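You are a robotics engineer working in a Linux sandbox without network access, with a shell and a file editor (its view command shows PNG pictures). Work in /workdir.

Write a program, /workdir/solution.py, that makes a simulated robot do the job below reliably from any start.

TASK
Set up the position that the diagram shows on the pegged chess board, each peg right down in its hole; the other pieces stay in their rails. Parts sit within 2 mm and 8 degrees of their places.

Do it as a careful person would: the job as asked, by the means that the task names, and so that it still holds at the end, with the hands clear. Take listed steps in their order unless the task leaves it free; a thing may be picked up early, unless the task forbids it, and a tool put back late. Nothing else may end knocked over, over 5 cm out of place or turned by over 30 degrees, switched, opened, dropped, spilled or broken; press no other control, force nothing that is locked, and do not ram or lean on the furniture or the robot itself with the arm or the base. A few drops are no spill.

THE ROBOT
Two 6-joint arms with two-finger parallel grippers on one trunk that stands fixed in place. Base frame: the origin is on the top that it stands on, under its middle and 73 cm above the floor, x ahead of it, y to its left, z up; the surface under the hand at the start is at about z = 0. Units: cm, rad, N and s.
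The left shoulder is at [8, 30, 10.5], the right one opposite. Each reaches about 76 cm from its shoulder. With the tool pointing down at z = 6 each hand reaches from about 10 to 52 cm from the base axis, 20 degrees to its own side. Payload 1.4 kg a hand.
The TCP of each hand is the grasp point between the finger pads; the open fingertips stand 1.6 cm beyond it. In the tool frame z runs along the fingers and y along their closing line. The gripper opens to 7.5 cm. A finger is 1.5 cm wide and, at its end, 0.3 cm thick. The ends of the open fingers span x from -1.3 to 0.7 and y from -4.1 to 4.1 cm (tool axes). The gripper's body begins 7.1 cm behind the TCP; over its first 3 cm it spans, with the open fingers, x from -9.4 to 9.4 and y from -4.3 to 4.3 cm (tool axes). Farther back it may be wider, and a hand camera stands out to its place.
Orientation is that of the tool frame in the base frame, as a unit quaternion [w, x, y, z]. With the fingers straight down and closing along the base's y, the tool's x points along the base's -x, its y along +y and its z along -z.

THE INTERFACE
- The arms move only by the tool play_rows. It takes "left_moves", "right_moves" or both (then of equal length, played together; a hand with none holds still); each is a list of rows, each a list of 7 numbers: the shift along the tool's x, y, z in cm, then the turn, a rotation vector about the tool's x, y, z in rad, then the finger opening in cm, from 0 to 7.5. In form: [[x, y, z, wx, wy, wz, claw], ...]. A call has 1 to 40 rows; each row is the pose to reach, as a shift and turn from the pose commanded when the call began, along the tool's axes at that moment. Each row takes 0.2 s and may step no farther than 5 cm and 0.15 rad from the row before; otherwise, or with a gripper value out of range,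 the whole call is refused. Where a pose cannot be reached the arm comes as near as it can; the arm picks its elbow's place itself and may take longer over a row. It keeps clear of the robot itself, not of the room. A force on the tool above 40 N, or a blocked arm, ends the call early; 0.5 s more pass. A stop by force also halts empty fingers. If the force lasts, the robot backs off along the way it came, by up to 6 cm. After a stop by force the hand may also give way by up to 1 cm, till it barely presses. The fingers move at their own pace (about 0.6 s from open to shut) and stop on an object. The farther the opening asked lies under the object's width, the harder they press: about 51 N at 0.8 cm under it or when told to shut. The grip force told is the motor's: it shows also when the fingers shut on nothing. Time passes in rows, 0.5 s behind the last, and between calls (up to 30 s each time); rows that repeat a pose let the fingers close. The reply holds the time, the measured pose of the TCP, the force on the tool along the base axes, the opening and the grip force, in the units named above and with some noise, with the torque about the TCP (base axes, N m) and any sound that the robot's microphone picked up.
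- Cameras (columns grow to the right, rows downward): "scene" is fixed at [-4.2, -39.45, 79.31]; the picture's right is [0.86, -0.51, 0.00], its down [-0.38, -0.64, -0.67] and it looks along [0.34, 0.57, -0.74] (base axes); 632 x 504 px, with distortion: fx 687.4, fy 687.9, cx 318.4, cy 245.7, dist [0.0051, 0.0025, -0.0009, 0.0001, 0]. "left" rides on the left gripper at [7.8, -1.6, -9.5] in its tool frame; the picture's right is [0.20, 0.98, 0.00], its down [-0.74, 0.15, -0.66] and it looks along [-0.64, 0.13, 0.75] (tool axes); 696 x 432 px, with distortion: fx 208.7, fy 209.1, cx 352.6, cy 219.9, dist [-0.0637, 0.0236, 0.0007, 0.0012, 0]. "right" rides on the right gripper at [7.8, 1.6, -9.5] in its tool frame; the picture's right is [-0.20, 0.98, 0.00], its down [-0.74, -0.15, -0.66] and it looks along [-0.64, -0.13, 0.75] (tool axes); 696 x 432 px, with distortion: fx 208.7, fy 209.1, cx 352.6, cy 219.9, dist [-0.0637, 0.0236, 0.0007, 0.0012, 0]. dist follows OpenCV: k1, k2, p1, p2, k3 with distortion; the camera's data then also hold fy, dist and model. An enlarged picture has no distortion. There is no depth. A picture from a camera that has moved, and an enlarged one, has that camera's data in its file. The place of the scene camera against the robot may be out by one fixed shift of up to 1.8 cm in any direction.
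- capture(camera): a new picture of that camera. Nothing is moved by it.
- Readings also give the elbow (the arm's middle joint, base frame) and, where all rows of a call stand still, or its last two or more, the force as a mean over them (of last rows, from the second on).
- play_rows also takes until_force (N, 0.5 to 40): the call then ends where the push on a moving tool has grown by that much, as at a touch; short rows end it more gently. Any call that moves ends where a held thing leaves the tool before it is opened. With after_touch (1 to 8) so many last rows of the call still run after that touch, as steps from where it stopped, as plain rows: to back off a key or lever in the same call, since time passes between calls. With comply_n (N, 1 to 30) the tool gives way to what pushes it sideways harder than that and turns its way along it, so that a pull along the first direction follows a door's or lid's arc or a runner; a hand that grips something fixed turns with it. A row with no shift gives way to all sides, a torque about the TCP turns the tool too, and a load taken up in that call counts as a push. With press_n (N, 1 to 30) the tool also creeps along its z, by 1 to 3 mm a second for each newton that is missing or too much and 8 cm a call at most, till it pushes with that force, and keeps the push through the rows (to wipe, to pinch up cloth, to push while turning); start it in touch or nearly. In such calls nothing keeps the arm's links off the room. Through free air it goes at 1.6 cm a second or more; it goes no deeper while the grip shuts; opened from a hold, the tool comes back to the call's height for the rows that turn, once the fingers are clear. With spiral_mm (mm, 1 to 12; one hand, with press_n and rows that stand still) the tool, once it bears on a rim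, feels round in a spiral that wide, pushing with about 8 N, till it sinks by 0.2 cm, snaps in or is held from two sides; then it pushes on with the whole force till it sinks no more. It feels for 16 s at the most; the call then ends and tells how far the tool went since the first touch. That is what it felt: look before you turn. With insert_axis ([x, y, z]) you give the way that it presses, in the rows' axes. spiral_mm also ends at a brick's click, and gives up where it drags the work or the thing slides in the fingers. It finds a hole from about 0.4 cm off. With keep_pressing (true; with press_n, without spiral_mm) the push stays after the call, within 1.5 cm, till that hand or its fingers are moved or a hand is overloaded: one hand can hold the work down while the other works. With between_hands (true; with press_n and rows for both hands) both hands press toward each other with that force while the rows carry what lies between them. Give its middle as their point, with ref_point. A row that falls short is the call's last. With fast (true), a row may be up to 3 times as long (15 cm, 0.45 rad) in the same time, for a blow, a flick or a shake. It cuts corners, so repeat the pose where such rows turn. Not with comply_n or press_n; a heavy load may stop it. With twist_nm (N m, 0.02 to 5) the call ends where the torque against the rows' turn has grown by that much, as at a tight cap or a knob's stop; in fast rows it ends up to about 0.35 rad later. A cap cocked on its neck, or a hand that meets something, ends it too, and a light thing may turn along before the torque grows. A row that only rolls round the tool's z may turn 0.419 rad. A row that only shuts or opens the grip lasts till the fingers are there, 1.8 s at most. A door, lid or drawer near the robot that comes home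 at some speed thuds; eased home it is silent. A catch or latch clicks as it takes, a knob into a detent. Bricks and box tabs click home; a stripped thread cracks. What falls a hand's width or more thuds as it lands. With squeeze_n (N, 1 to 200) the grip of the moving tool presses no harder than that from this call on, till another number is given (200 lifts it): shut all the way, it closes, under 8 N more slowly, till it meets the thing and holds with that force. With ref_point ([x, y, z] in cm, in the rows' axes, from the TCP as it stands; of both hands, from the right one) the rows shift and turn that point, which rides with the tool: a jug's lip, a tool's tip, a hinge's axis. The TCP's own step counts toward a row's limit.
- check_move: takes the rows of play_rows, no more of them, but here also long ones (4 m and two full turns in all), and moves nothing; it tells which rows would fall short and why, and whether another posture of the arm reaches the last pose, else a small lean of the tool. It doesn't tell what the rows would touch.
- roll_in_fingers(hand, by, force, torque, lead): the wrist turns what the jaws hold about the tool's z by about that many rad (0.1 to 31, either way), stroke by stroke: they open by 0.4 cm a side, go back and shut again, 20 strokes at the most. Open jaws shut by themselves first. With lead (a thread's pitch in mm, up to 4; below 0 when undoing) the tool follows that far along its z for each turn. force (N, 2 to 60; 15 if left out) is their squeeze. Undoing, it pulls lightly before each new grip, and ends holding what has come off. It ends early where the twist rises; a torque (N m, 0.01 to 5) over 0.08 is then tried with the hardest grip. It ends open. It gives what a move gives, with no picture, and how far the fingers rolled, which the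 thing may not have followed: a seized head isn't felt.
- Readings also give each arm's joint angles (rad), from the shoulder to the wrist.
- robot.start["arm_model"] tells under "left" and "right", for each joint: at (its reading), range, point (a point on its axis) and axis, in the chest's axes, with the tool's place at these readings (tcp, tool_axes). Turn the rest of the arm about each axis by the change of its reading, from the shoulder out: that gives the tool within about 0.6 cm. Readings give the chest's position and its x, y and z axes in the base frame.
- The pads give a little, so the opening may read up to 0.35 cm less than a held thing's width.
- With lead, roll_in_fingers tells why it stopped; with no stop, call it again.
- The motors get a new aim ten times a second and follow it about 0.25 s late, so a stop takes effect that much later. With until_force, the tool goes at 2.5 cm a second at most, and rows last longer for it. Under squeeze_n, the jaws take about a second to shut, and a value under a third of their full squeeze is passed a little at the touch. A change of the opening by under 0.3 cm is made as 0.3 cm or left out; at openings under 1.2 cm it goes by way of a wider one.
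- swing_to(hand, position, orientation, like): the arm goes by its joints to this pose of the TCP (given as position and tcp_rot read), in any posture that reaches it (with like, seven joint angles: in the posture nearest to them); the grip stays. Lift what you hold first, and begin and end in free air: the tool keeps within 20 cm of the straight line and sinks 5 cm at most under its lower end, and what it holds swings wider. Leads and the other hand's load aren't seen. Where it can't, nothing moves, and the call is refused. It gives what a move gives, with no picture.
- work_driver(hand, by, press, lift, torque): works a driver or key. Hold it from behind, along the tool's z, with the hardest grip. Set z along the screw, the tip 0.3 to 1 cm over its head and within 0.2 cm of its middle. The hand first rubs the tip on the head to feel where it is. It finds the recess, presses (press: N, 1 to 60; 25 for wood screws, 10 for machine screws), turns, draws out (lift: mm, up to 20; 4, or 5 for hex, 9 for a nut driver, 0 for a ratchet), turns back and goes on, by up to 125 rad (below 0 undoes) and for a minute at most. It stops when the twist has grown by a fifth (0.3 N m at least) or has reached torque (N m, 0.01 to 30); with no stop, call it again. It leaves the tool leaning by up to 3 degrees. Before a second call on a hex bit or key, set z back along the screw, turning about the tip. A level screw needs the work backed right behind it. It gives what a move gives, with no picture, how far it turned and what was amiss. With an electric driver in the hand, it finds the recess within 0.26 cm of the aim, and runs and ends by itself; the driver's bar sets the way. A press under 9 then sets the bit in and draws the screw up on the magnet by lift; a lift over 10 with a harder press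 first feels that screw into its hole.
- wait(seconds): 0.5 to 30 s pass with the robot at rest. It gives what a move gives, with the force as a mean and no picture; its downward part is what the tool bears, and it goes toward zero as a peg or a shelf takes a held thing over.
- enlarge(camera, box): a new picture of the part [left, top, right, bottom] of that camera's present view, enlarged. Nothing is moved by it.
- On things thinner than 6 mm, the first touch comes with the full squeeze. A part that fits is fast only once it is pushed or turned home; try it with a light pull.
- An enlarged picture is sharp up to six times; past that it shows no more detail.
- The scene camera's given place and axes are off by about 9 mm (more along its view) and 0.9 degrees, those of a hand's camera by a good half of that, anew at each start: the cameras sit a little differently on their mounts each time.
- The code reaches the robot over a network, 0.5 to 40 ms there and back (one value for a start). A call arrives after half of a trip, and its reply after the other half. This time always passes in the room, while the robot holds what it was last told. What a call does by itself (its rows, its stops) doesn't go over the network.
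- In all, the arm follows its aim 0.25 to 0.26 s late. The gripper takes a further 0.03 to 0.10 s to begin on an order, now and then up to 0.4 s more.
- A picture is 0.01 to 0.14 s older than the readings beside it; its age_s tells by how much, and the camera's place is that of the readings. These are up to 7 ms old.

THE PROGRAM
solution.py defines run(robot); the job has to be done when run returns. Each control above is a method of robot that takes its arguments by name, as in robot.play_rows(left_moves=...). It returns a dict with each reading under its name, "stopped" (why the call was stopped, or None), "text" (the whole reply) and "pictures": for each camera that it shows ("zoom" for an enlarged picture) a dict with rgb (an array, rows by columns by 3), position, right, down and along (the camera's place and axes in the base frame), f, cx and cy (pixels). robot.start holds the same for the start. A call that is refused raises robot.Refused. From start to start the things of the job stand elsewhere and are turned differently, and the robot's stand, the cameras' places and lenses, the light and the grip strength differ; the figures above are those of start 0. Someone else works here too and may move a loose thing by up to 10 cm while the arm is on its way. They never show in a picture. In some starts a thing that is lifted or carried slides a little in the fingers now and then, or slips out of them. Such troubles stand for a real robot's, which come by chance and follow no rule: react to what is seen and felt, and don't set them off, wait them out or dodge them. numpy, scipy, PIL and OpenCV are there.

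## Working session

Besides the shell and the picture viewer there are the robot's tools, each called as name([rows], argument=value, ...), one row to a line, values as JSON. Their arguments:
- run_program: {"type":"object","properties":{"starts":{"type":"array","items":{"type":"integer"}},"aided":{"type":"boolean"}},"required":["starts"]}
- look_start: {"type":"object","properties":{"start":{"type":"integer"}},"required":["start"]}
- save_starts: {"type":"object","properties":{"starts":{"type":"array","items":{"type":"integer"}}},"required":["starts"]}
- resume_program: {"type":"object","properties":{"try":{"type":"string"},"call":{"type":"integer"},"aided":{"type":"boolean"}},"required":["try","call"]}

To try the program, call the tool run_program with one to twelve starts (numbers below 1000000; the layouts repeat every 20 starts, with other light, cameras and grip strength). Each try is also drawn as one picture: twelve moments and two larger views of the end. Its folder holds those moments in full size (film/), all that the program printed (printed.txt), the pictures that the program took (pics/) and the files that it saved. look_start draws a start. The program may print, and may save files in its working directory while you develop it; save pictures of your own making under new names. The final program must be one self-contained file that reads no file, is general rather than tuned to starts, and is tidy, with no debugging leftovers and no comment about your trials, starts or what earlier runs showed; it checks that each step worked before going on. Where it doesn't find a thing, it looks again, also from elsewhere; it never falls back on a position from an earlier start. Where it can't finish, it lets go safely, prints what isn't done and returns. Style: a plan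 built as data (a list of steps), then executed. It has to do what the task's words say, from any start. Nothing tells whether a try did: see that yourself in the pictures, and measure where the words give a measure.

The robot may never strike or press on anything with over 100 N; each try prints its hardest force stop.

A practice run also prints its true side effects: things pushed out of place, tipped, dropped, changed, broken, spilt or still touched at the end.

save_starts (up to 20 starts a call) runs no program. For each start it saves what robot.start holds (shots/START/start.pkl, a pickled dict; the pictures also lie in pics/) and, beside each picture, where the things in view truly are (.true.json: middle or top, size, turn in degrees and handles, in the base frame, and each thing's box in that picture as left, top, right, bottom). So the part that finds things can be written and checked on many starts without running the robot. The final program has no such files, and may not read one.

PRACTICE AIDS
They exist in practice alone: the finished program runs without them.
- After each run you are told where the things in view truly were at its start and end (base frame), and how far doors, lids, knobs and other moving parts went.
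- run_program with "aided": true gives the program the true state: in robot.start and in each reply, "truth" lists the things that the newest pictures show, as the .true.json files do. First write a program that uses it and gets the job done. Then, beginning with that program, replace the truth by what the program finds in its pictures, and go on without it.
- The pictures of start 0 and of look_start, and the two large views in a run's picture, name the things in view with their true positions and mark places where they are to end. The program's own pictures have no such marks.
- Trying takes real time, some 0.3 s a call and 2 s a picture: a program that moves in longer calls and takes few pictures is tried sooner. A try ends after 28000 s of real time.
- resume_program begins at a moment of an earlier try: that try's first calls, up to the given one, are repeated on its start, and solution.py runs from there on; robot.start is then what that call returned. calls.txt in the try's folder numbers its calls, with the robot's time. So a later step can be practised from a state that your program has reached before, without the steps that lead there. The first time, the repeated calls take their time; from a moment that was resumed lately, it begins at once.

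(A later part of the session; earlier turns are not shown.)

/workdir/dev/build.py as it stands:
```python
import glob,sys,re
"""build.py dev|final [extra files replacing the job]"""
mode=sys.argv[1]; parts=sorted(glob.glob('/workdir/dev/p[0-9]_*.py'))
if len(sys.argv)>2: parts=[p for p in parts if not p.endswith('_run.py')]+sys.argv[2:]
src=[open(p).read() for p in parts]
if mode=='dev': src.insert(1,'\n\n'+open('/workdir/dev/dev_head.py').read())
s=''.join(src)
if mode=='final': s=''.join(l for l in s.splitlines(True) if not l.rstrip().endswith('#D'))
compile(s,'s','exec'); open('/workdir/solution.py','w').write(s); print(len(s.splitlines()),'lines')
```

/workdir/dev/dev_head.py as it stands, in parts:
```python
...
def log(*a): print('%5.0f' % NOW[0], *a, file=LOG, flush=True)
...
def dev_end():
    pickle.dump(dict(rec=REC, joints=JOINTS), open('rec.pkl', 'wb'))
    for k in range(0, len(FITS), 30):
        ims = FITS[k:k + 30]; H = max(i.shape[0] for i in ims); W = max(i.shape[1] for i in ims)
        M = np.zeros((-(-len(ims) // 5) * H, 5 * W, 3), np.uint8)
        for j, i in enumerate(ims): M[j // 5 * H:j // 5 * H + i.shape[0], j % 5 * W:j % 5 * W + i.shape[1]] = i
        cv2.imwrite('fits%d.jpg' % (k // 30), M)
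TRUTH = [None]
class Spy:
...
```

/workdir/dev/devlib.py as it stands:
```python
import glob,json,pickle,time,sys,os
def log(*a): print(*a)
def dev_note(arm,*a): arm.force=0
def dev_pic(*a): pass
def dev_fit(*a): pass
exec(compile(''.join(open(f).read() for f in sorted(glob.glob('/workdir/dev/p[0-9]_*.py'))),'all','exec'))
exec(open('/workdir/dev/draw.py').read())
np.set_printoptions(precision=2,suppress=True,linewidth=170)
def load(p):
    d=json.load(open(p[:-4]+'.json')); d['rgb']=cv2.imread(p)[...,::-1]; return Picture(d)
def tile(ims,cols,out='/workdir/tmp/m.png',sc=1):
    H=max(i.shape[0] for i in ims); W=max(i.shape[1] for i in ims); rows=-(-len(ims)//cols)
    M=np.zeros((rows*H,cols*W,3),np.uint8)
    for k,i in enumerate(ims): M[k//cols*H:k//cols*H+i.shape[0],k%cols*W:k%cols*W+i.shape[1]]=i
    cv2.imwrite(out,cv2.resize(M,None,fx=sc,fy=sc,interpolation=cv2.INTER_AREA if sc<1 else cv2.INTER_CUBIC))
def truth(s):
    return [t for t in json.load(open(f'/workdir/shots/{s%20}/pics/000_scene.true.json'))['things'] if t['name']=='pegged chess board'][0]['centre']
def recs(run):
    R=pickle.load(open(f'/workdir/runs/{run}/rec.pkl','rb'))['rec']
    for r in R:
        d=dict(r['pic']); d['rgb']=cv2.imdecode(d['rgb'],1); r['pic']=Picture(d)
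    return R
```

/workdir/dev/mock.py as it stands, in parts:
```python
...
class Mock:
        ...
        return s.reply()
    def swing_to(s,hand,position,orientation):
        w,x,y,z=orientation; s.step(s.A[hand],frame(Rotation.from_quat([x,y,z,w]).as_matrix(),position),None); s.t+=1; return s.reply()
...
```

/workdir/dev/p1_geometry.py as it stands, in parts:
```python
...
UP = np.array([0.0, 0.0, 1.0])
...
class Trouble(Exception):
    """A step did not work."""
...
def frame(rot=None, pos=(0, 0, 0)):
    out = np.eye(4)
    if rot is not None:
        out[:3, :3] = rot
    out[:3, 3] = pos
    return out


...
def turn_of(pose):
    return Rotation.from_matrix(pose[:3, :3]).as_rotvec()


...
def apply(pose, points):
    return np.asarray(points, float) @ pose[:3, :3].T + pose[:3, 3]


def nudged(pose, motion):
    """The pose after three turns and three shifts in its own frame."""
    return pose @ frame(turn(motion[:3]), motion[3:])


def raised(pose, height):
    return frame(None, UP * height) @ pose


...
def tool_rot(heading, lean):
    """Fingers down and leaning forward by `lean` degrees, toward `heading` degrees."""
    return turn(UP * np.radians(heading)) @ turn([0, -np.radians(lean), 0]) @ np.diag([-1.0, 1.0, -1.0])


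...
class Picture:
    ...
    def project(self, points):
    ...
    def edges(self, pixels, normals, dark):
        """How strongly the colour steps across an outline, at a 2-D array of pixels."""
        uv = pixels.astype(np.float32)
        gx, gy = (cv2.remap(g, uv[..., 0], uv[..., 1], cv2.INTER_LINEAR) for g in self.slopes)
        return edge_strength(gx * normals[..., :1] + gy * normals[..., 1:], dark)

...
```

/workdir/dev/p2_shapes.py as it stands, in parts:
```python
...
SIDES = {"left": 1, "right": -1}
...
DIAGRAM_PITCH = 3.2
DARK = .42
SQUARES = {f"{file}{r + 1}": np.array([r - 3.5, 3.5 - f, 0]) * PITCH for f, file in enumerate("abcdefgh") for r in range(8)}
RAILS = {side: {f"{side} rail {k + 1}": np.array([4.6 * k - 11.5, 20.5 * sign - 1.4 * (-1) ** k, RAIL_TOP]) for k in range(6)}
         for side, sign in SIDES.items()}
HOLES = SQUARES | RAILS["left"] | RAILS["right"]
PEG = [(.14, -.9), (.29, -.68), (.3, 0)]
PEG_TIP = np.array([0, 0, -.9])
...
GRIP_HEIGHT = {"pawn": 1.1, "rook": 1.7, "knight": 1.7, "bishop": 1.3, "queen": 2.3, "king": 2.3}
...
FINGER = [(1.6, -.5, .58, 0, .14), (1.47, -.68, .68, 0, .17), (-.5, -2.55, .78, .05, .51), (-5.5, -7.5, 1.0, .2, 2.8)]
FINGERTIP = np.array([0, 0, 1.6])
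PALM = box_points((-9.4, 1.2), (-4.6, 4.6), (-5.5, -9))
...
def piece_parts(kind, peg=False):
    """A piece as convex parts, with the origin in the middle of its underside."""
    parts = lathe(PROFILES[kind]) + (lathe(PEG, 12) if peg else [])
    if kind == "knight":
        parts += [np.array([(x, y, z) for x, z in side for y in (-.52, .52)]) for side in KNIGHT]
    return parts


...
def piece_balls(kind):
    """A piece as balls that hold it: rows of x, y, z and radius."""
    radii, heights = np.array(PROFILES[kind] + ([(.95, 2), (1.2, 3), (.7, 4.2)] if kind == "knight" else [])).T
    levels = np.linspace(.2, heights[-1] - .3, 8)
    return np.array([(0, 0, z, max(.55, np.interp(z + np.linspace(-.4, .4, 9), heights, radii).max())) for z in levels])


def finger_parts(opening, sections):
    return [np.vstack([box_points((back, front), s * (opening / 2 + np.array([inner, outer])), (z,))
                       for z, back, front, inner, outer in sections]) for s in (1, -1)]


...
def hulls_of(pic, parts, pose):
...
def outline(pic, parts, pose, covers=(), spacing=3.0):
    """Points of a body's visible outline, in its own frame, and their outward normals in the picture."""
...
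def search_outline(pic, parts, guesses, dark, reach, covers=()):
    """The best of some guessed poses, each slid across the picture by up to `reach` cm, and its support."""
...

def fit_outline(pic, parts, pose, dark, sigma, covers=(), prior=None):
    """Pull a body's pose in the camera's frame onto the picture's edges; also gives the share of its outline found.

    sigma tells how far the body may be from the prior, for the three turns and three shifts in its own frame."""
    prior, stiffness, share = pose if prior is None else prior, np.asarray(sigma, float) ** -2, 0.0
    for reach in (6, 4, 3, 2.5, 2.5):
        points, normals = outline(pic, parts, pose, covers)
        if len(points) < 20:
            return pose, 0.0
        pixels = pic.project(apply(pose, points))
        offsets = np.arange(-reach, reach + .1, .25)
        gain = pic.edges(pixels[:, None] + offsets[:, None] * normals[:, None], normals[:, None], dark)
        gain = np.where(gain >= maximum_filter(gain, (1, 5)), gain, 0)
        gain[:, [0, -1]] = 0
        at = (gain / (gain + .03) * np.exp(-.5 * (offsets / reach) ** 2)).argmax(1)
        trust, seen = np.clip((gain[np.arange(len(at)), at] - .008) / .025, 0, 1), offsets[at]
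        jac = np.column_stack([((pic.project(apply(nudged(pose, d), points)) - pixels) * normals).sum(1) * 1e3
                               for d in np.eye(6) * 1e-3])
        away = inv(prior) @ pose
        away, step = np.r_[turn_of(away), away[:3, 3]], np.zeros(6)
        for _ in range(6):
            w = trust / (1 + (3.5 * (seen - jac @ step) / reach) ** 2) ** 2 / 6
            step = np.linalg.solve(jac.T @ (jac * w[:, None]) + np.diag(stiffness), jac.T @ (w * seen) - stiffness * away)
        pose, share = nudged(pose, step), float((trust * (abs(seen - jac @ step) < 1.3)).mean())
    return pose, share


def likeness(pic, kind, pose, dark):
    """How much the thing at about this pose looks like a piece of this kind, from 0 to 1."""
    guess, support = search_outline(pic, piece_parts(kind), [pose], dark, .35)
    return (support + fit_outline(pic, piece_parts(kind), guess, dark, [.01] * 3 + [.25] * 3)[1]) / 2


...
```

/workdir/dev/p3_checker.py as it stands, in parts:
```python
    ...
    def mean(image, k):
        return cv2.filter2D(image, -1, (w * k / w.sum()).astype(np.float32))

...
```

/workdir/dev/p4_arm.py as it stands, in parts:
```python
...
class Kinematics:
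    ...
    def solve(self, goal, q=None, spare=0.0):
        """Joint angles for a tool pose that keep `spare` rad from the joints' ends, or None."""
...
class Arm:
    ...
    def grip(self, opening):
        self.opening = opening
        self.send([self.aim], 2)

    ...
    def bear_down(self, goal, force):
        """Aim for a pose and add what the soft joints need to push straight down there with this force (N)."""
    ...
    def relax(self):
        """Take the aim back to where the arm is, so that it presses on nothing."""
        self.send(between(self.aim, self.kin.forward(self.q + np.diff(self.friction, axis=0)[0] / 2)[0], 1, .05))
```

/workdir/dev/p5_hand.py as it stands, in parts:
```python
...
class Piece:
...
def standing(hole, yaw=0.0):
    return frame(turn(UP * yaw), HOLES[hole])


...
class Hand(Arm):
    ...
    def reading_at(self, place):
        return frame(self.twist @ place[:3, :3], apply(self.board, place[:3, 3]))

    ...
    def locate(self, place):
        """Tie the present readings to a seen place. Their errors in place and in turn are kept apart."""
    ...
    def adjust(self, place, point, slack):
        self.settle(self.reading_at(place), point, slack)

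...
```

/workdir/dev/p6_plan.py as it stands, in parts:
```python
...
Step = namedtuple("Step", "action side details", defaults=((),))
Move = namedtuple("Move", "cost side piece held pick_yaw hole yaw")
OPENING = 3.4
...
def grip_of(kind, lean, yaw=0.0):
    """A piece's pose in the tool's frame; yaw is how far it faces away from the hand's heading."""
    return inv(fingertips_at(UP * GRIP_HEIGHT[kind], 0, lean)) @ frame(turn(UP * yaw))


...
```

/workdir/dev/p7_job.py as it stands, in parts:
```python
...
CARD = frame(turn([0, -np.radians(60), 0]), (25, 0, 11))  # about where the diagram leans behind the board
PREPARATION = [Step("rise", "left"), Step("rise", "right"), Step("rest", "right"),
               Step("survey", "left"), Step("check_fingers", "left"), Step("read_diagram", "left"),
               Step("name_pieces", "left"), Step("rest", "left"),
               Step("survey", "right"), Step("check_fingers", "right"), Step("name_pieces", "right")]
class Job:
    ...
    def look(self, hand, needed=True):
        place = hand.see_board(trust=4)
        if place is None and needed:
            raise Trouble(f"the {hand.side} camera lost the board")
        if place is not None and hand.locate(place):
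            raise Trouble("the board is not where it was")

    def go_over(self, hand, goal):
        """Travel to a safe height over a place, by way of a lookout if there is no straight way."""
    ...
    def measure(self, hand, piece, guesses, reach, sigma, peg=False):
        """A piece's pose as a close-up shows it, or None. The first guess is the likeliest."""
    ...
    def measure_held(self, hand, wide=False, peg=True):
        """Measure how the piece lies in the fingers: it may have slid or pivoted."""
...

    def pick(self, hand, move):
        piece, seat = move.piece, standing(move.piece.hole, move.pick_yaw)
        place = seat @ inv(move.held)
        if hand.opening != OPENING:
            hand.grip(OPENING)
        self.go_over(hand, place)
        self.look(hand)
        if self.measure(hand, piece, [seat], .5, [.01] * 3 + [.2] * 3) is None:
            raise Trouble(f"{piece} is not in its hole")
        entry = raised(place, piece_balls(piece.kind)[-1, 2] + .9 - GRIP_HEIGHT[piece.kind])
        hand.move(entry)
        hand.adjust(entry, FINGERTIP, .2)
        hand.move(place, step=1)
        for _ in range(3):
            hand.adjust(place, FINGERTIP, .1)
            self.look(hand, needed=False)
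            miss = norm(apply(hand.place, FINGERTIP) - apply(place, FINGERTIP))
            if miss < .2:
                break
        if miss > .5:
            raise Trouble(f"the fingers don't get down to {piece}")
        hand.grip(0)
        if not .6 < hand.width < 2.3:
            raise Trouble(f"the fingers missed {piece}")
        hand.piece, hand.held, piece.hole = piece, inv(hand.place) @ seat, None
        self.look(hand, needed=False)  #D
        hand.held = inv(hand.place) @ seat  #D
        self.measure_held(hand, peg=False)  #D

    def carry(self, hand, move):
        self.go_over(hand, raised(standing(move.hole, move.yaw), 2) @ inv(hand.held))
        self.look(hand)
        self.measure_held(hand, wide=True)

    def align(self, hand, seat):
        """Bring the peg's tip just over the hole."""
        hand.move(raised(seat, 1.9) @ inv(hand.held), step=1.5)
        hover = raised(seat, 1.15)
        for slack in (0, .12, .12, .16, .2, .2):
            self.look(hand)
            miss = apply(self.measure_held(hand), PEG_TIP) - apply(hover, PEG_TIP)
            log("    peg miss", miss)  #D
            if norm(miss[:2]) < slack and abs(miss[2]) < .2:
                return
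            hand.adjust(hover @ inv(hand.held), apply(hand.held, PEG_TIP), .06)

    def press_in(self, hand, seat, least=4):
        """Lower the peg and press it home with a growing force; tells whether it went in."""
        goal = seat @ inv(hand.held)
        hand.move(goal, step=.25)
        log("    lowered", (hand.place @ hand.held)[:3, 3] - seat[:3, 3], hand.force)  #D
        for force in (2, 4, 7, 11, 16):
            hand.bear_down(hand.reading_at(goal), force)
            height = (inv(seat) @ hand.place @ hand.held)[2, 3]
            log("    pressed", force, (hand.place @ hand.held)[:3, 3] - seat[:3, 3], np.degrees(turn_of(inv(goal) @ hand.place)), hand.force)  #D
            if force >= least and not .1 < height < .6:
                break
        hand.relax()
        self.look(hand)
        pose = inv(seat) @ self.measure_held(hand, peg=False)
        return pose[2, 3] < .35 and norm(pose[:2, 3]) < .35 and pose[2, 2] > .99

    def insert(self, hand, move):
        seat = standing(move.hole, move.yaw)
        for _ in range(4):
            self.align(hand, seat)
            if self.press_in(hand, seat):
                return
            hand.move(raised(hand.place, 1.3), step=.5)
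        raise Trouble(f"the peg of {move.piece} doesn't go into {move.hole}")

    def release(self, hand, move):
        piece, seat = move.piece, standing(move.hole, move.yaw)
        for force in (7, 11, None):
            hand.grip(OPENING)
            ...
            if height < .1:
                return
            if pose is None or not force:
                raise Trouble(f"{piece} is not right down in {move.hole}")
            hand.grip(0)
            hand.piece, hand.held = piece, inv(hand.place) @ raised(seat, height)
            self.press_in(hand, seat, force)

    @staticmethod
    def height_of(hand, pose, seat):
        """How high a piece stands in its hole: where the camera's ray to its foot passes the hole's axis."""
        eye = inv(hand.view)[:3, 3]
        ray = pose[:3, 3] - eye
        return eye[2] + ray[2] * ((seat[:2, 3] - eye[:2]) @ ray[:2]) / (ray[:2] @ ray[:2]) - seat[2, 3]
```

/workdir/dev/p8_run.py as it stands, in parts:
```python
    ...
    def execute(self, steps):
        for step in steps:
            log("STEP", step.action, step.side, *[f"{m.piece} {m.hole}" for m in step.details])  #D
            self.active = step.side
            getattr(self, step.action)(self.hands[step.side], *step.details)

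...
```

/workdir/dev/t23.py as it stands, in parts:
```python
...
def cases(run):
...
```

View /workdir/tmp/m.png

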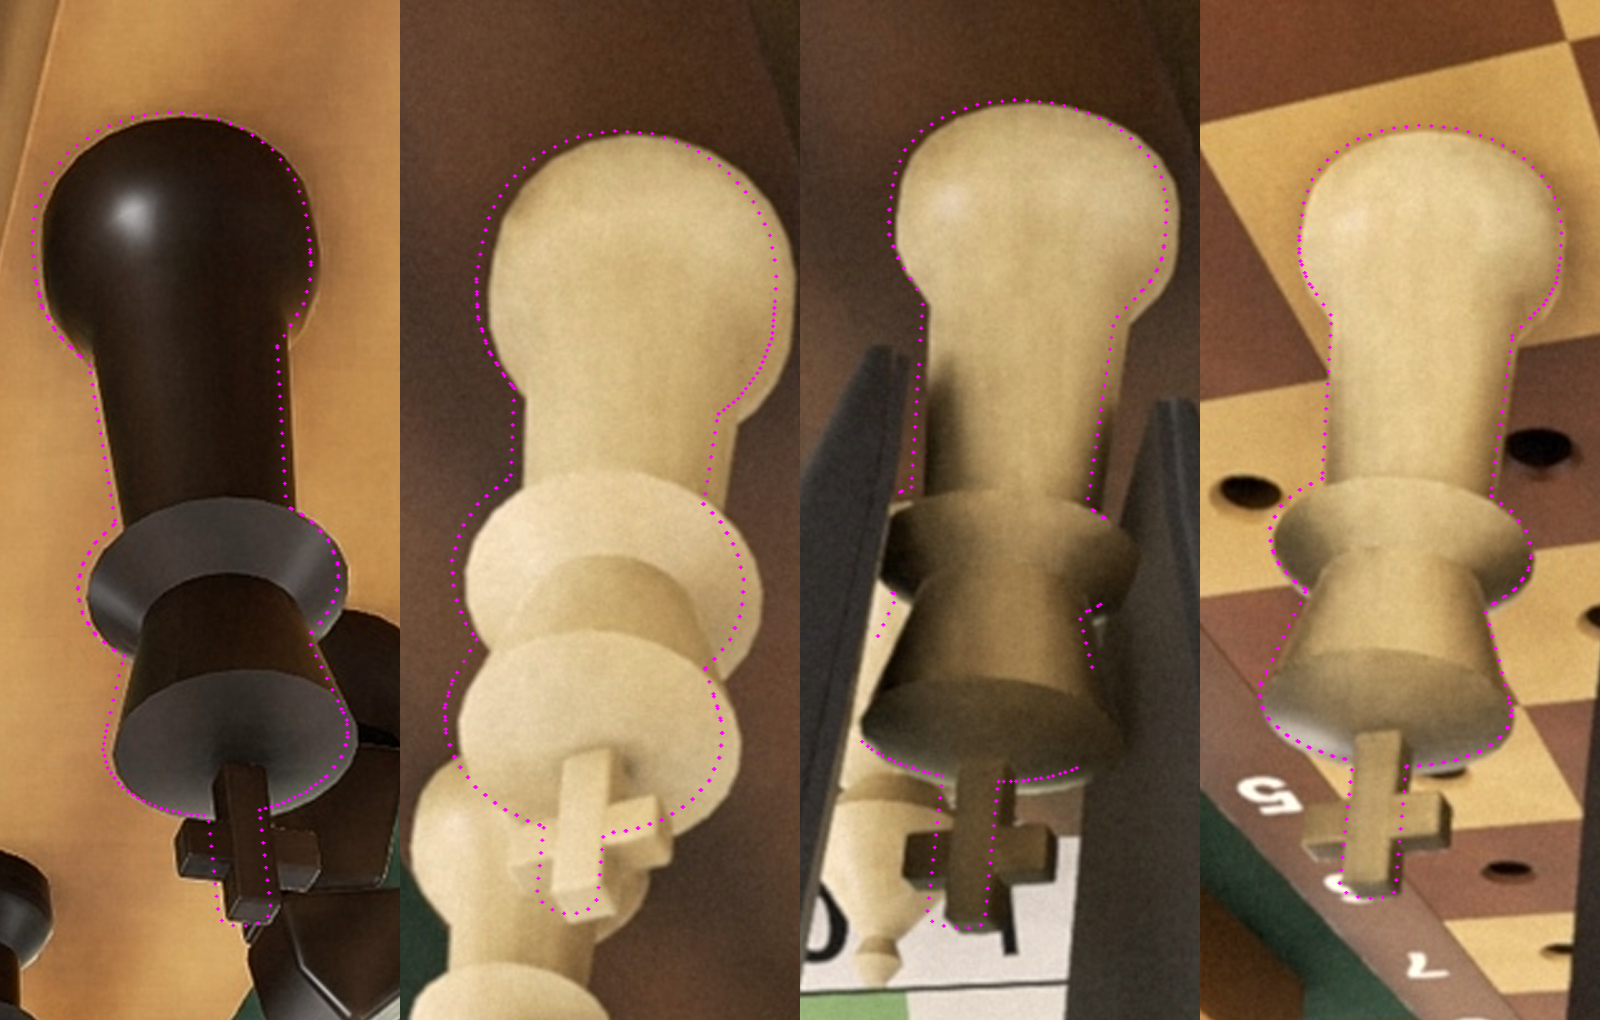

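```bash
cd /workdir/dev && python - <<'E'
s=open('p2_shapes.py').read()
i=s.index('def fit_outline('); j=s.index('def likeness(')
s=s[:i]+'''def fit_outline(pic, parts, pose, dark, sigma, covers=(), prior=None):
    """Pull a body's pose in the camera's frame onto the picture's edges; also gives the share of its outline found.

    sigma tells how far the body may be from the prior, for the three turns and three shifts in its own frame.
    Blur makes a bright body look a little wider and a dark one narrower, so that halo is fitted along."""
    prior, stiffness, share = pose if prior is None else prior, np.r_[sigma, HS] ** -2.0, 0.0
    for reach in (6, 4, 3, 2.5, 2.5):
        points, normals = outline(pic, parts, pose, covers)
        if len(points) < 20:
            return pose, 0.0
        pixels = pic.project(apply(pose, points))
        offsets = np.arange(-reach, reach + .1, .25) + (0 if dark else HALO)
        gain = pic.edges(pixels[:, None] + offsets[:, None] * normals[:, None], normals[:, None], dark)
        gain = np.where(gain >= maximum_filter(gain, (1, 5)), gain, 0)
        gain[:, [0, -1]] = 0
        offsets -= offsets.mean()
        at = (gain / (gain + .03) * np.exp(-.5 * (offsets / reach) ** 2)).argmax(1)
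        trust, seen = np.clip((gain[np.arange(len(at)), at] - .008) / .025, 0, 1), offsets[at]
        jac = np.column_stack([((pic.project(apply(nudged(pose, d), points)) - pixels) * normals).sum(1) * 1e3
                               for d in np.eye(6) * 1e-3] + [np.ones(len(points))])
        away = inv(prior) @ pose
        away, step = np.r_[turn_of(away), away[:3, 3], 0], np.zeros(7)
        for _ in range(6):
            w = trust / (1 + (3.5 * (seen - jac @ step) / reach) ** 2) ** 2 / 6
            step = np.linalg.solve(jac.T @ (jac * w[:, None]) + np.diag(stiffness), jac.T @ (w * seen) - stiffness * away)
        pose, share = nudged(pose, step[:6]), float((trust * (abs(seen - jac @ step) < 1.3)).mean())
    LASTH[0] = step[6]  #D
    return pose, share


'''+s[j:]
s=s.replace("DARK = .42\n","DARK = .42\nHALO = .3\nHS = .5\nLASTH = [0]  #D\n")
open('p2_shapes.py','w').write(s)
E
cat > t25.py <<'E'
exec(open('t23.py').read().split("if __name__")[0])
C=[c for run in sys.argv[1:] for c in cases(run)]
out=[]
for r,col,kind,pose in C:
    pic=r['pic']; cov=hulls_of(pic,finger_parts(r['width'],FINGER[:3])+finger_parts(r['width'],FINGER[2:])+[PALM],r['fingers'])
    g,_=search_outline(pic,piece_parts(kind),[pose],col=='black',.3,cov); row=[]
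    for HALO,HS in ((0,.001),(.3,.5),(0,3)):
        f,sh=fit_outline(pic,piece_parts(kind),g,col=='black',[.03,.03,.002]+[1]*3,cov)
        d=f[:3,3]-pose[:3,3]; ray=apply(pose,2*UP); ray/=norm(ray); row+=[d@ray,LASTH[0]]
    out.append(row)
    if col=='white' or norm(pose[:3,3])<15: print('%3.0f'%r['t'],col,kind.ljust(6),'f %4.0f dist %.1f share %.2f'%(pic.f[0],norm(pose[:3,3]),sh),np.array(row))
out=np.array(out); b=np.array([c[1]=='black' for c in C]); print(out[b].mean(0),out[b].std(0)); print(out[~b].mean(0),out[~b].std(0))
E
python t25.py 010_start0 010_start12
```

```text
 20 white rook   f  508 dist 22.5 share 0.90 [-0.39  0.   -0.27  0.06 -0.18  0.59]
 20 white pawn   f  508 dist 22.0 share 0.99 [-0.54  0.   -0.28  0.17 -0.04  0.81]
 20 white queen  f  508 dist 19.9 share 0.98 [-0.37  0.   -0.29 -0.01 -0.31  0.21]
 20 white pawn   f  696 dist 22.0 share 0.97 [-0.48  0.   -0.3   0.1  -0.13  0.77]
 20 white king   f  696 dist 21.3 share 0.94 [-0.39  0.   -0.21  0.2  -0.06  0.92]
 62 black king   f  697 dist 13.7 share 0.90 [0.05 0.   0.08 0.23 0.1  0.38]
 79 black king   f  700 dist 13.7 share 0.90 [0.   0.   0.02 0.31 0.04 0.51]
 81 black king   f  660 dist 13.7 share 0.86 [ 0.   -0.   -0.01 -0.04 -0.01 -0.07]
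 92 black bishop f  847 dist 13.5 share 0.90 [ 0.01 -0.   -0.01 -0.25 -0.07 -0.71]
114 black bishop f  852 dist 13.6 share 0.91 [-0.05 -0.   -0.07 -0.14 -0.1  -0.47]
116 black bishop f  793 dist 13.6 share 0.90 [ 0.03 -0.   -0.02 -0.32 -0.07 -0.7 ]
145 black pawn   f 1031 dist 13.5 share 0.86 [-0.03 -0.   -0.04 -0.05 -0.08 -0.47]
147 black pawn   f  988 dist 13.5 share 0.78 [-0.03 -0.   -0.04 -0.13 -0.04 -0.19]
163 white king   f  976 dist 19.4 share 0.85 [-0.35  0.   -0.21  0.22  0.    1.4 ]
170 white king   f  736 dist 14.5 share 0.81 [-0.24  0.   -0.    0.37  0.07  0.72]
170 white bishop f  736 dist 18.9 share 0.39 [ 0.17 -0.    0.22 -0.02  0.09 -0.21]
194 white king   f  725 dist 14.6 share 0.91 [-0.06  0.    0.02  0.25  0.08  0.9 ]
196 white king   f  699 dist 14.6 share 0.85 [-0.04  0.    0.03  0.2   0.1   0.79]
 95 black king   f  714 dist 14.2 share 0.77 [-0.03 -0.   -0.07 -0.21 -0.11 -0.58]
 97 black king   f  675 dist 14.2 share 0.77 [-0.02 -0.   -0.04 -0.17 -0.1  -0.52]
[ 0.02 -0.    0.01 -0.04 -0.03 -0.14] [0.13 0.   0.12 0.12 0.14 0.4 ]
[-0.27  0.   -0.13  0.16 -0.04  0.69] [0.21 0.   0.17 0.12 0.13 0.41]
```

```bash
cd /workdir/dev && python - <<'E'
s=open('p2_shapes.py').read()
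s=s.replace("DARK = .42\nHALO = .3\nHS = .5\nLASTH = [0]  #D\n","DARK = .42\n").replace("    LASTH[0] = step[6]  #D\n","")
s=s.replace("np.r_[sigma, HS] ** -2.0","np.r_[sigma, .5] ** -2.0")
s=s.replace("""        offsets = np.arange(-reach, reach + .1, .25) + (0 if dark else HALO)
        gain = pic.edges(pixels[:, None] + offsets[:, None] * normals[:, None], normals[:, None], dark)
""","""        offsets = np.arange(-reach, reach + .1, .25)
        gain = pic.edges(pixels[:, None] + (offsets[:, None] + halo) * normals[:, None], normals[:, None], dark)
""").replace("        offsets -= offsets.mean()\n","")
s=s.replace("""    prior, stiffness, share = pose if prior is None else prior, np.r_[sigma, .5] ** -2.0, 0.0
""","""    prior, stiffness, share = pose if prior is None else prior, np.r_[sigma, .5] ** -2.0, 0.0
    halo = -.1 if dark else .6
""")
open('p2_shapes.py','w').write(s)

s=open('p7_job.py').read()
s=s.replace('''            raise Trouble("the board is not where it was")
''','''            raise Trouble("the board is not where it was")
        return place is not None
''')
i=s.index('    def pick('); j=s.index('    def carry(')
s=s[:i]+'''    def sight(self, hand, piece, seat):
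        """Fix the hand's place by the board or, where that is out of view, by the piece that stands before it."""
        by_board = self.look(hand, needed=False)
        reach = .5 if by_board else 1.8
        pose = self.measure(hand, piece, [seat], reach, [.01 if by_board else .03] * 3 + [reach / 2] * 3)
        if pose is None:
            raise Trouble(f"{piece} is not in its hole")
        if not by_board:
            hand.locate(frame(None, seat[:3, 3] - pose[:3, 3]) @ hand.place)

    def pick(self, hand, move):
        piece, seat = move.piece, standing(move.piece.hole, move.pick_yaw)
        place = seat @ inv(move.held)
        if hand.opening != OPENING:
            hand.grip(OPENING)
        self.go_over(hand, place)
        self.sight(hand, piece, seat)
        entry = raised(place, piece_balls(piece.kind)[-1, 2] + .9 - GRIP_HEIGHT[piece.kind])
        hand.move(entry)
        hand.adjust(entry, FINGERTIP, .2)
        hand.move(place, step=1)
        for _ in range(3):
            hand.adjust(place, FINGERTIP, .1)
            self.sight(hand, piece, seat)
            miss = norm(apply(hand.place, FINGERTIP) - apply(place, FINGERTIP))
            if miss < .2:
                break
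        if miss > .5:
            raise Trouble(f"the fingers don't get down to {piece}")
        hand.grip(0)
        if not .6 < hand.width < 2.5:
            raise Trouble(f"the fingers missed {piece}")
        hand.piece, hand.held, piece.hole = piece, inv(hand.place) @ seat, None
        self.measure_held(hand, peg=False)

'''+s[j:]
i=s.index('    def align('); j=s.index('    @staticmethod\n    def height_of')
s=s[:i]+'''    def align(self, hand, seat):
        """Bring the peg's tip just over the hole."""
        hand.move(raised(seat, 1.9) @ inv(hand.held), step=1.5)
        hover = raised(seat, 1.2)
        for slack in (.1, .12, .12, .16, .2, .2):
            self.look(hand)
            miss = apply(self.measure_held(hand), PEG_TIP) - apply(hover, PEG_TIP)
            log("    peg miss", miss)  #D
            if norm(miss[:2]) < slack and miss[2] < .25:
                return
            hand.adjust(hover @ inv(hand.held), apply(hand.held, PEG_TIP), .06)

    def press_in(self, hand, seat, forces):
        """Lower the peg and press it home, harder while it stands proud; tells whether it went in."""
        for force in forces:
            goal = seat @ inv(hand.held)
            hand.move(goal, step=.25)
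            log("    lowered", (hand.place @ hand.held)[:3, 3] - seat[:3, 3], hand.force)  #D
            hand.bear_down(hand.reading_at(goal), force)
            log("    pressed", force, (hand.place @ hand.held)[:3, 3] - seat[:3, 3], np.degrees(turn_of(inv(goal) @ hand.place)), hand.force)  #D
            hand.relax()
            self.look(hand)
            pose = self.measure_held(hand, peg=False)
            height = self.height_of(hand, pose, seat)
            log("    height %.2f" % height)  #D
            if not .15 < height < .65:
                break
        return height < .3 and norm(pose[:2, 3] - seat[:2, 3]) < .4 and pose[2, 2] > .99

    def insert(self, hand, move):
        seat = standing(move.hole, move.yaw)
        for _ in range(4):
            self.align(hand, seat)
            if self.press_in(hand, seat, (3, 7, 14)):
                return
            hand.move(raised(hand.place, 1.3), step=.5)
        raise Trouble(f"the peg of {move.piece} doesn't go into {move.hole}")

    def release(self, hand, move):
        piece, seat = move.piece, standing(move.hole, move.yaw)
        for force in (8, 16, None):
            hand.grip(OPENING)
            hand.piece, piece.hole, piece.pose = None, move.hole, seat
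            self.look(hand)
            pose = self.measure(hand, piece, [seat], .6, [.03, .03, .05, .04, .04, .3])
            height = np.inf if pose is None else self.height_of(hand, pose, seat)
            log("  released", piece, "height %.2f" % height)  #D
            if height < .12:
                return
            if pose is None or not force:
                raise Trouble(f"{piece} is not right down in {move.hole}")
            hand.grip(0)
            hand.piece, hand.held = piece, inv(hand.place) @ raised(seat, height)
            self.press_in(hand, seat, [force])

'''+s[j:]
open('p7_job.py','w').write(s)
E
cat > e6.py <<'E'


def body_map(robot, hand):
    out = []
    home = hand.aim
    for z, lean in ((5, 22), (5, 35), (12, 22), (12, 35), (19, 25)):
        for heading in (-60, -30, 0, 30, 60, 90):
            for y in (-40, -30, -20, -10, 0):
                poses = [frame(tool_rot(heading, lean), (x, y, z)) for x in np.arange(34, 15, -1.0)]
                q = None; keep = []
                for p in poses:
                    q = hand.kin.solve(p, q, .05)
                    if q is None:
                        if keep: break
                        continue
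                    keep.append(p)
                if not keep: continue
                rows = [[*(inv(home) @ p)[:3, 3].tolist(), *turn_of(inv(home) @ p).tolist(), 3.4] for p in keep]
                try:
                    t = robot.check_move(right_moves=rows)['text']
                except Exception as e:
                    t = 'REF ' + str(e)
                out.append((z, lean, heading, y, [p[0, 3] for p in keep], t))
    pickle.dump(out, open('bodymap.pkl', 'wb'))


def run(robot):
    robot = Spy(robot)
    job = Job(robot)
    try:
        job.execute(PREPARATION[:5])
        if job.hands['left'].board[1, 3] > 8: body_map(robot, job.hands['right'])
        job.card = CARD
        job.pieces = [Piece(c, k, standing(h, -SIDES[s] * np.pi / 2), h) for s, c, ks in (('left', 'white', 'rook queen pawn king bishop knight'), ('right', 'black', 'bishop rook king knight pawn queen')) for h, k in zip(RAILS[s], ks.split())]
        n = job.pieces[5]
        tests = ((0, 'b4'), (-30, 'b6'), (-90, 'b4'), (-50, 'b6')) if job.hands['left'].board[1, 3] > 8 else ((-30, 'b4'), (0, 'b6'), (-15, 'b4'), (-75, 'b6'))
        for heading, hole in tests:
            yaw = -np.pi / 2
            move = Move(0, 'left', n, grip_of('knight', 25, yaw - np.radians(heading)), yaw, hole, yaw)
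            job.execute([Step(a, 'left', (move,)) for a in ('pick', 'carry', 'insert', 'release')])
            log('TRUTH', [t for t in TRUTH[0] if 'white knight' in t['name']])
    except Exception:
        traceback.print_exc()
    dev_end()
E
python build.py dev e6.py
```

```text
1311 lines
```

run_program(starts=[0,8], aided=true)

```text
start 0: the program ran to its end; ended at 0 s after 0 calls; force stops 0; side effects: none; picture: runs/011_start0/film.png
truly, at the start (base frame, cm): pegged chess board middle [31.7, 10.0, 2.1], turned -90.0 degrees; pegged white rook middle [20.2, 29.1, 4.5], turned -90.0 degrees; pegged white pawn middle [29.4, 29.1, 4.2], turned -90.0 degrees; pegged white king middle [34.0, 31.9, 5.6], turned -90.0 degrees; pegged white knight middle [43.2, 31.8, 4.8], turned -90.0 degrees; pegged black bishop middle [20.2, -11.9, 4.9], turned 90.0 degrees; pegged black king middle [29.4, -11.9, 5.6], turned 90.0 degrees; pegged black pawn middle [38.6, -11.9, 4.2], turned 90.0 degrees; pegged white bishop middle [38.6, 29.1, 4.9], turned -90.0 degrees; peg rail middle [31.7, 30.5, 2.0], turned -90.0 degrees; pegged white queen middle [24.8, 31.9, 5.1], turned -90.0 degrees; pegged black queen middle [43.2, -9.1, 5.1], turned 90.0 degrees; pegged black knight middle [34.0, -9.0, 4.8], turned 90.0 degrees; peg rail middle [31.7, -10.5, 2.0], turned -90.0 degrees; chess project board middle [32.2, 10.0, 0.5], turned -90.0 degrees; pegged black rook middle [24.8, -9.1, 4.5], turned 90.0 degrees
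truly, at the end (base frame, cm): pegged chess board middle [31.7, 10.0, 2.1], turned -90.0 degrees; pegged white rook middle [20.2, 29.1, 4.5], turned -90.0 degrees; pegged white pawn middle [29.4, 29.1, 4.2], turned -90.0 degrees; pegged white king middle [34.0, 31.9, 5.6], turned -90.0 degrees; pegged white knight middle [43.2, 31.8, 4.8], turned -90.0 degrees; pegged black bishop middle [20.2, -11.9, 4.9], turned 90.0 degrees; pegged black king middle [29.4, -11.9, 5.6], turned 90.0 degrees; pegged black pawn middle [38.6, -11.9, 4.2], turned 90.0 degrees; pegged white bishop middle [38.6, 29.1, 4.9], turned -90.0 degrees; peg rail middle [31.7, 30.5, 2.0], turned -90.0 degrees; pegged white queen middle [24.8, 31.9, 5.1], turned -90.0 degrees; pegged black queen middle [43.2, -9.1, 5.1], turned 90.0 degrees; pegged black knight middle [34.0, -9.0, 4.8], turned 90.0 degrees; peg rail middle [31.7, -10.5, 2.0], turned -90.0 degrees; chess project board middle [32.2, 10.0, 0.5], turned -90.0 degrees; pegged black rook middle [24.8, -9.1, 4.5], turned 90.0 degrees
Traceback (most recent call last):
  File "solution.py", line 1298, in run
    job.execute(PREPARATION[:5])
    ^^^^^^^^^^^
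AttributeError: 'Job' object has no attribute 'execute'

start 8: the program ran to its end; ended at 0 s after 0 calls; force stops 0; side effects: none; picture: runs/011_start8/film.png
truly, at the start (base frame, cm): pegged chess board middle [36.7, 5.0, 2.1], turned -90.0 degrees; pegged white rook middle [25.2, 24.1, 4.5], turned -90.0 degrees; pegged white pawn middle [34.4, 24.1, 4.2], turned -90.0 degrees; pegged white king middle [39.0, 26.9, 5.6], turned -90.0 degrees; pegged white knight middle [48.2, 26.8, 4.8], turned -90.0 degrees; pegged black bishop middle [25.2, -16.9, 4.9], turned 90.0 degrees; pegged black king middle [34.4, -16.9, 5.6], turned 90.0 degrees; pegged black pawn middle [43.6, -16.9, 4.2], turned 90.0 degrees; pegged white bishop middle [43.6, 24.1, 4.9], turned -90.0 degrees; peg rail middle [36.7, 25.5, 2.0], turned -90.0 degrees; pegged white queen middle [29.8, 26.9, 5.1], turned -90.0 degrees; pegged black knight middle [39.0, -14.0, 4.8], turned 90.0 degrees; peg rail middle [36.7, -15.5, 2.0], turned -90.0 degrees; pegged black queen middle [48.2, -14.1, 5.1], turned 90.0 degrees; pegged black rook middle [29.8, -14.1, 4.5], turned 90.0 degrees; chess project board middle [37.2, 5.0, 0.5], turned -90.0 degrees
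truly, at the end (base frame, cm): pegged chess board middle [36.7, 5.0, 2.1], turned -90.0 degrees; pegged white rook middle [25.2, 24.1, 4.5], turned -90.0 degrees; pegged white pawn middle [34.4, 24.1, 4.2], turned -90.0 degrees; pegged white king middle [39.0, 26.9, 5.6], turned -90.0 degrees; pegged white knight middle [48.2, 26.8, 4.8], turned -90.0 degrees; pegged black bishop middle [25.2, -16.9, 4.9], turned 90.0 degrees; pegged black king middle [34.4, -16.9, 5.6], turned 90.0 degrees; pegged black pawn middle [43.6, -16.9, 4.2], turned 90.0 degrees; pegged white bishop middle [43.6, 24.1, 4.9], turned -90.0 degrees; peg rail middle [36.7, 25.5, 2.0], turned -90.0 degrees; pegged white queen middle [29.8, 26.9, 5.1], turned -90.0 degrees; pegged black knight middle [39.0, -14.0, 4.8], turned 90.0 degrees; peg rail middle [36.7, -15.5, 2.0], turned -90.0 degrees; pegged black queen middle [48.2, -14.1, 5.1], turned 90.0 degrees; pegged black rook middle [29.8, -14.1, 4.5], turned 90.0 degrees; chess project board middle [37.2, 5.0, 0.5], turned -90.0 degrees
Traceback (most recent call last):
  File "solution.py", line 1298, in run
    job.execute(PREPARATION[:5])
    ^^^^^^^^^^^
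AttributeError: 'Job' object has no attribute 'execute'
```

```bash
cd /workdir/dev && sed -i "s/^if len(sys.argv)>2: parts=.*/parts+=sys.argv[2:]/" build.py && python build.py dev e6.py && cat >> mock.py <<'E'
E
sed -i "s/^    def swing_to(s,hand/    def check_move(s,**k): return dict(text='')\n    def swing_to(s,hand/" mock.py && sed -i "s/log('TRUTH', \[t for t in TRUTH\[0\] if/log('TRUTH', [t for t in TRUTH[0] or [] if/" e6.py && python build.py dev e6.py && python mock.py 8 | tail; grep "STEP\|TROU" /workdir/tmp/mock8/log.txt | tail -3
```

```text
1354 lines
1354 lines
END 8 t 87 calls 116 pics 63 real 27 wknight:b6
   77 STEP carry left the white knight b6
   80 STEP insert left the white knight b6
   86 STEP release left the white knight b6
```

run_program(starts=[0,8], aided=true)

```text
start 0: the program ran to its end; ended at 121 s after 261 calls; force stops 0; side effects: none; picture: runs/012_start0/film.png
truly, at the start (base frame, cm): pegged chess board middle [31.7, 10.0, 2.1], turned -90.0 degrees; pegged white rook middle [20.2, 29.1, 4.5], turned -90.0 degrees; pegged white pawn middle [29.4, 29.1, 4.2], turned -90.0 degrees; pegged white king middle [34.0, 31.9, 5.6], turned -90.0 degrees; pegged white knight middle [43.2, 31.8, 4.8], turned -90.0 degrees; pegged black bishop middle [20.2, -11.9, 4.9], turned 90.0 degrees; pegged black king middle [29.4, -11.9, 5.6], turned 90.0 degrees; pegged black pawn middle [38.6, -11.9, 4.2], turned 90.0 degrees; pegged white bishop middle [38.6, 29.1, 4.9], turned -90.0 degrees; peg rail middle [31.7, 30.5, 2.0], turned -90.0 degrees; pegged white queen middle [24.8, 31.9, 5.1], turned -90.0 degrees; pegged black queen middle [43.2, -9.1, 5.1], turned 90.0 degrees; pegged black knight middle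 [34.0, -9.0, 4.8], turned 90.0 degrees; peg rail middle [31.7, -10.5, 2.0], turned -90.0 degrees; chess project board middle [32.2, 10.0, 0.5], turned -90.0 degrees; pegged black rook middle [24.8, -9.1, 4.5], turned 90.0 degrees
truly, at the end (base frame, cm): pegged chess board middle [31.7, 10.0, 2.1], turned -90.0 degrees; pegged white rook middle [20.2, 29.1, 4.5], turned -90.0 degrees; pegged white pawn middle [29.4, 29.1, 4.2], turned -90.0 degrees; pegged white king middle [34.0, 31.9, 5.6], turned -90.0 degrees; pegged white knight middle [30.0, 17.3, 4.4], turned -91.0 degrees; pegged black bishop middle [20.2, -11.9, 4.9], turned 90.0 degrees; pegged black king middle [29.4, -11.9, 5.6], turned 90.0 degrees; pegged black pawn middle [38.6, -11.9, 4.2], turned 90.0 degrees; chess project board middle [32.2, 10.0, 0.5], turned -90.0 degrees; peg rail middle [31.7, 30.5, 2.0], turned -90.0 degrees; pegged white bishop middle [38.6, 29.1, 4.9], turned -90.0 degrees; pegged white queen middle [24.8, 31.9, 5.1], turned -90.0 degrees; pegged black knight middle [34.0, -9.0, 4.8], turned 90.0 degrees; pegged black rook middle [24.8, -9.1, 4.5], turned 90.0 degrees; peg rail middle [31.7, -10.5, 2.0], turned -90.0 degrees; pegged black queen middle [43.2, -9.1, 5.1], turned 90.0 degrees
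Traceback (most recent call last):
  File "solution.py", line 1350, in run
    job.execute([Step(a, 'left', (move,)) for a in ('pick', 'carry', 'insert', 'release')])
    ~~~~~~~~~~~^^^^^^^^^^^^^^^^^^^^^^^^^^^^^^^^^^^^^^^^^^^^^^^^^^^^^^^^^^^^^^^^^^^^^^^^^^^^
  File "solution.py", line 1275, in execute
    getattr(self, step.action)(self.hands[step.side], *step.details)
    ~~~~~~~~~~~~~~~~~~~~~~~~~~^^^^^^^^^^^^^^^^^^^^^^^^^^^^^^^^^^^^^^
  File "solution.py", line 1257, in release
    raise Trouble(f"{piece} is not right down in {move.hole}")
<run_path>.Trouble: the white knight is not right down in b4

start 8: the program ran to its end; ended at 115 s after 127 calls; force stops 0; side effects: none; picture: runs/012_start8/film.png
truly, at the start (base frame, cm): pegged chess board middle [36.7, 5.0, 2.1], turned -90.0 degrees; pegged white rook middle [25.2, 24.1, 4.5], turned -90.0 degrees; pegged white pawn middle [34.4, 24.1, 4.2], turned -90.0 degrees; pegged white king middle [39.0, 26.9, 5.6], turned -90.0 degrees; pegged white knight middle [48.2, 26.8, 4.8], turned -90.0 degrees; pegged black bishop middle [25.2, -16.9, 4.9], turned 90.0 degrees; pegged black king middle [34.4, -16.9, 5.6], turned 90.0 degrees; pegged black pawn middle [43.6, -16.9, 4.2], turned 90.0 degrees; pegged white bishop middle [43.6, 24.1, 4.9], turned -90.0 degrees; peg rail middle [36.7, 25.5, 2.0], turned -90.0 degrees; pegged white queen middle [29.8, 26.9, 5.1], turned -90.0 degrees; pegged black knight middle [39.0, -14.0, 4.8], turned 90.0 degrees; peg rail middle [36.7, -15.5, 2.0], turned -90.0 degrees; pegged black queen middle [48.2, -14.1, 5.1], turned 90.0 degrees; pegged black rook middle [29.8, -14.1, 4.5], turned 90.0 degrees; chess project board middle [37.2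, 5.0, 0.5], turned -90.0 degrees
truly, at the end (base frame, cm): pegged chess board middle [36.7, 5.0, 2.1], turned -90.0 degrees; pegged white rook middle [25.2, 24.1, 4.5], turned -90.0 degrees; pegged white pawn middle [34.4, 24.1, 4.2], turned -90.0 degrees; pegged white king middle [39.0, 26.9, 5.6], turned -90.0 degrees; pegged white knight middle [41.2, 12.4, 5.0], turned -78.0 degrees; pegged black bishop middle [25.2, -16.9, 4.9], turned 90.0 degrees; pegged black king middle [34.4, -16.9, 5.6], turned 90.0 degrees; pegged black pawn middle [43.6, -16.9, 4.2], turned 90.0 degrees; chess project board middle [37.2, 5.0, 0.5], turned -90.0 degrees; pegged white bishop middle [43.6, 24.1, 4.9], turned -90.0 degrees; peg rail middle [36.7, 25.5, 2.0], turned -90.0 degrees; pegged white queen middle [29.8, 26.9, 5.1], turned -90.0 degrees; chess diagram middle [65.3, 6.7, 13.3], turned -90.0 degrees; pegged black knight middle [39.0, -14.0, 4.8], turned 90.0 degrees; pegged black queen middle [48.2, -14.1, 5.1], turned 90.0 degrees; peg rail middle [36.7, -15.5, 2.0], turned -90.0 degrees
```

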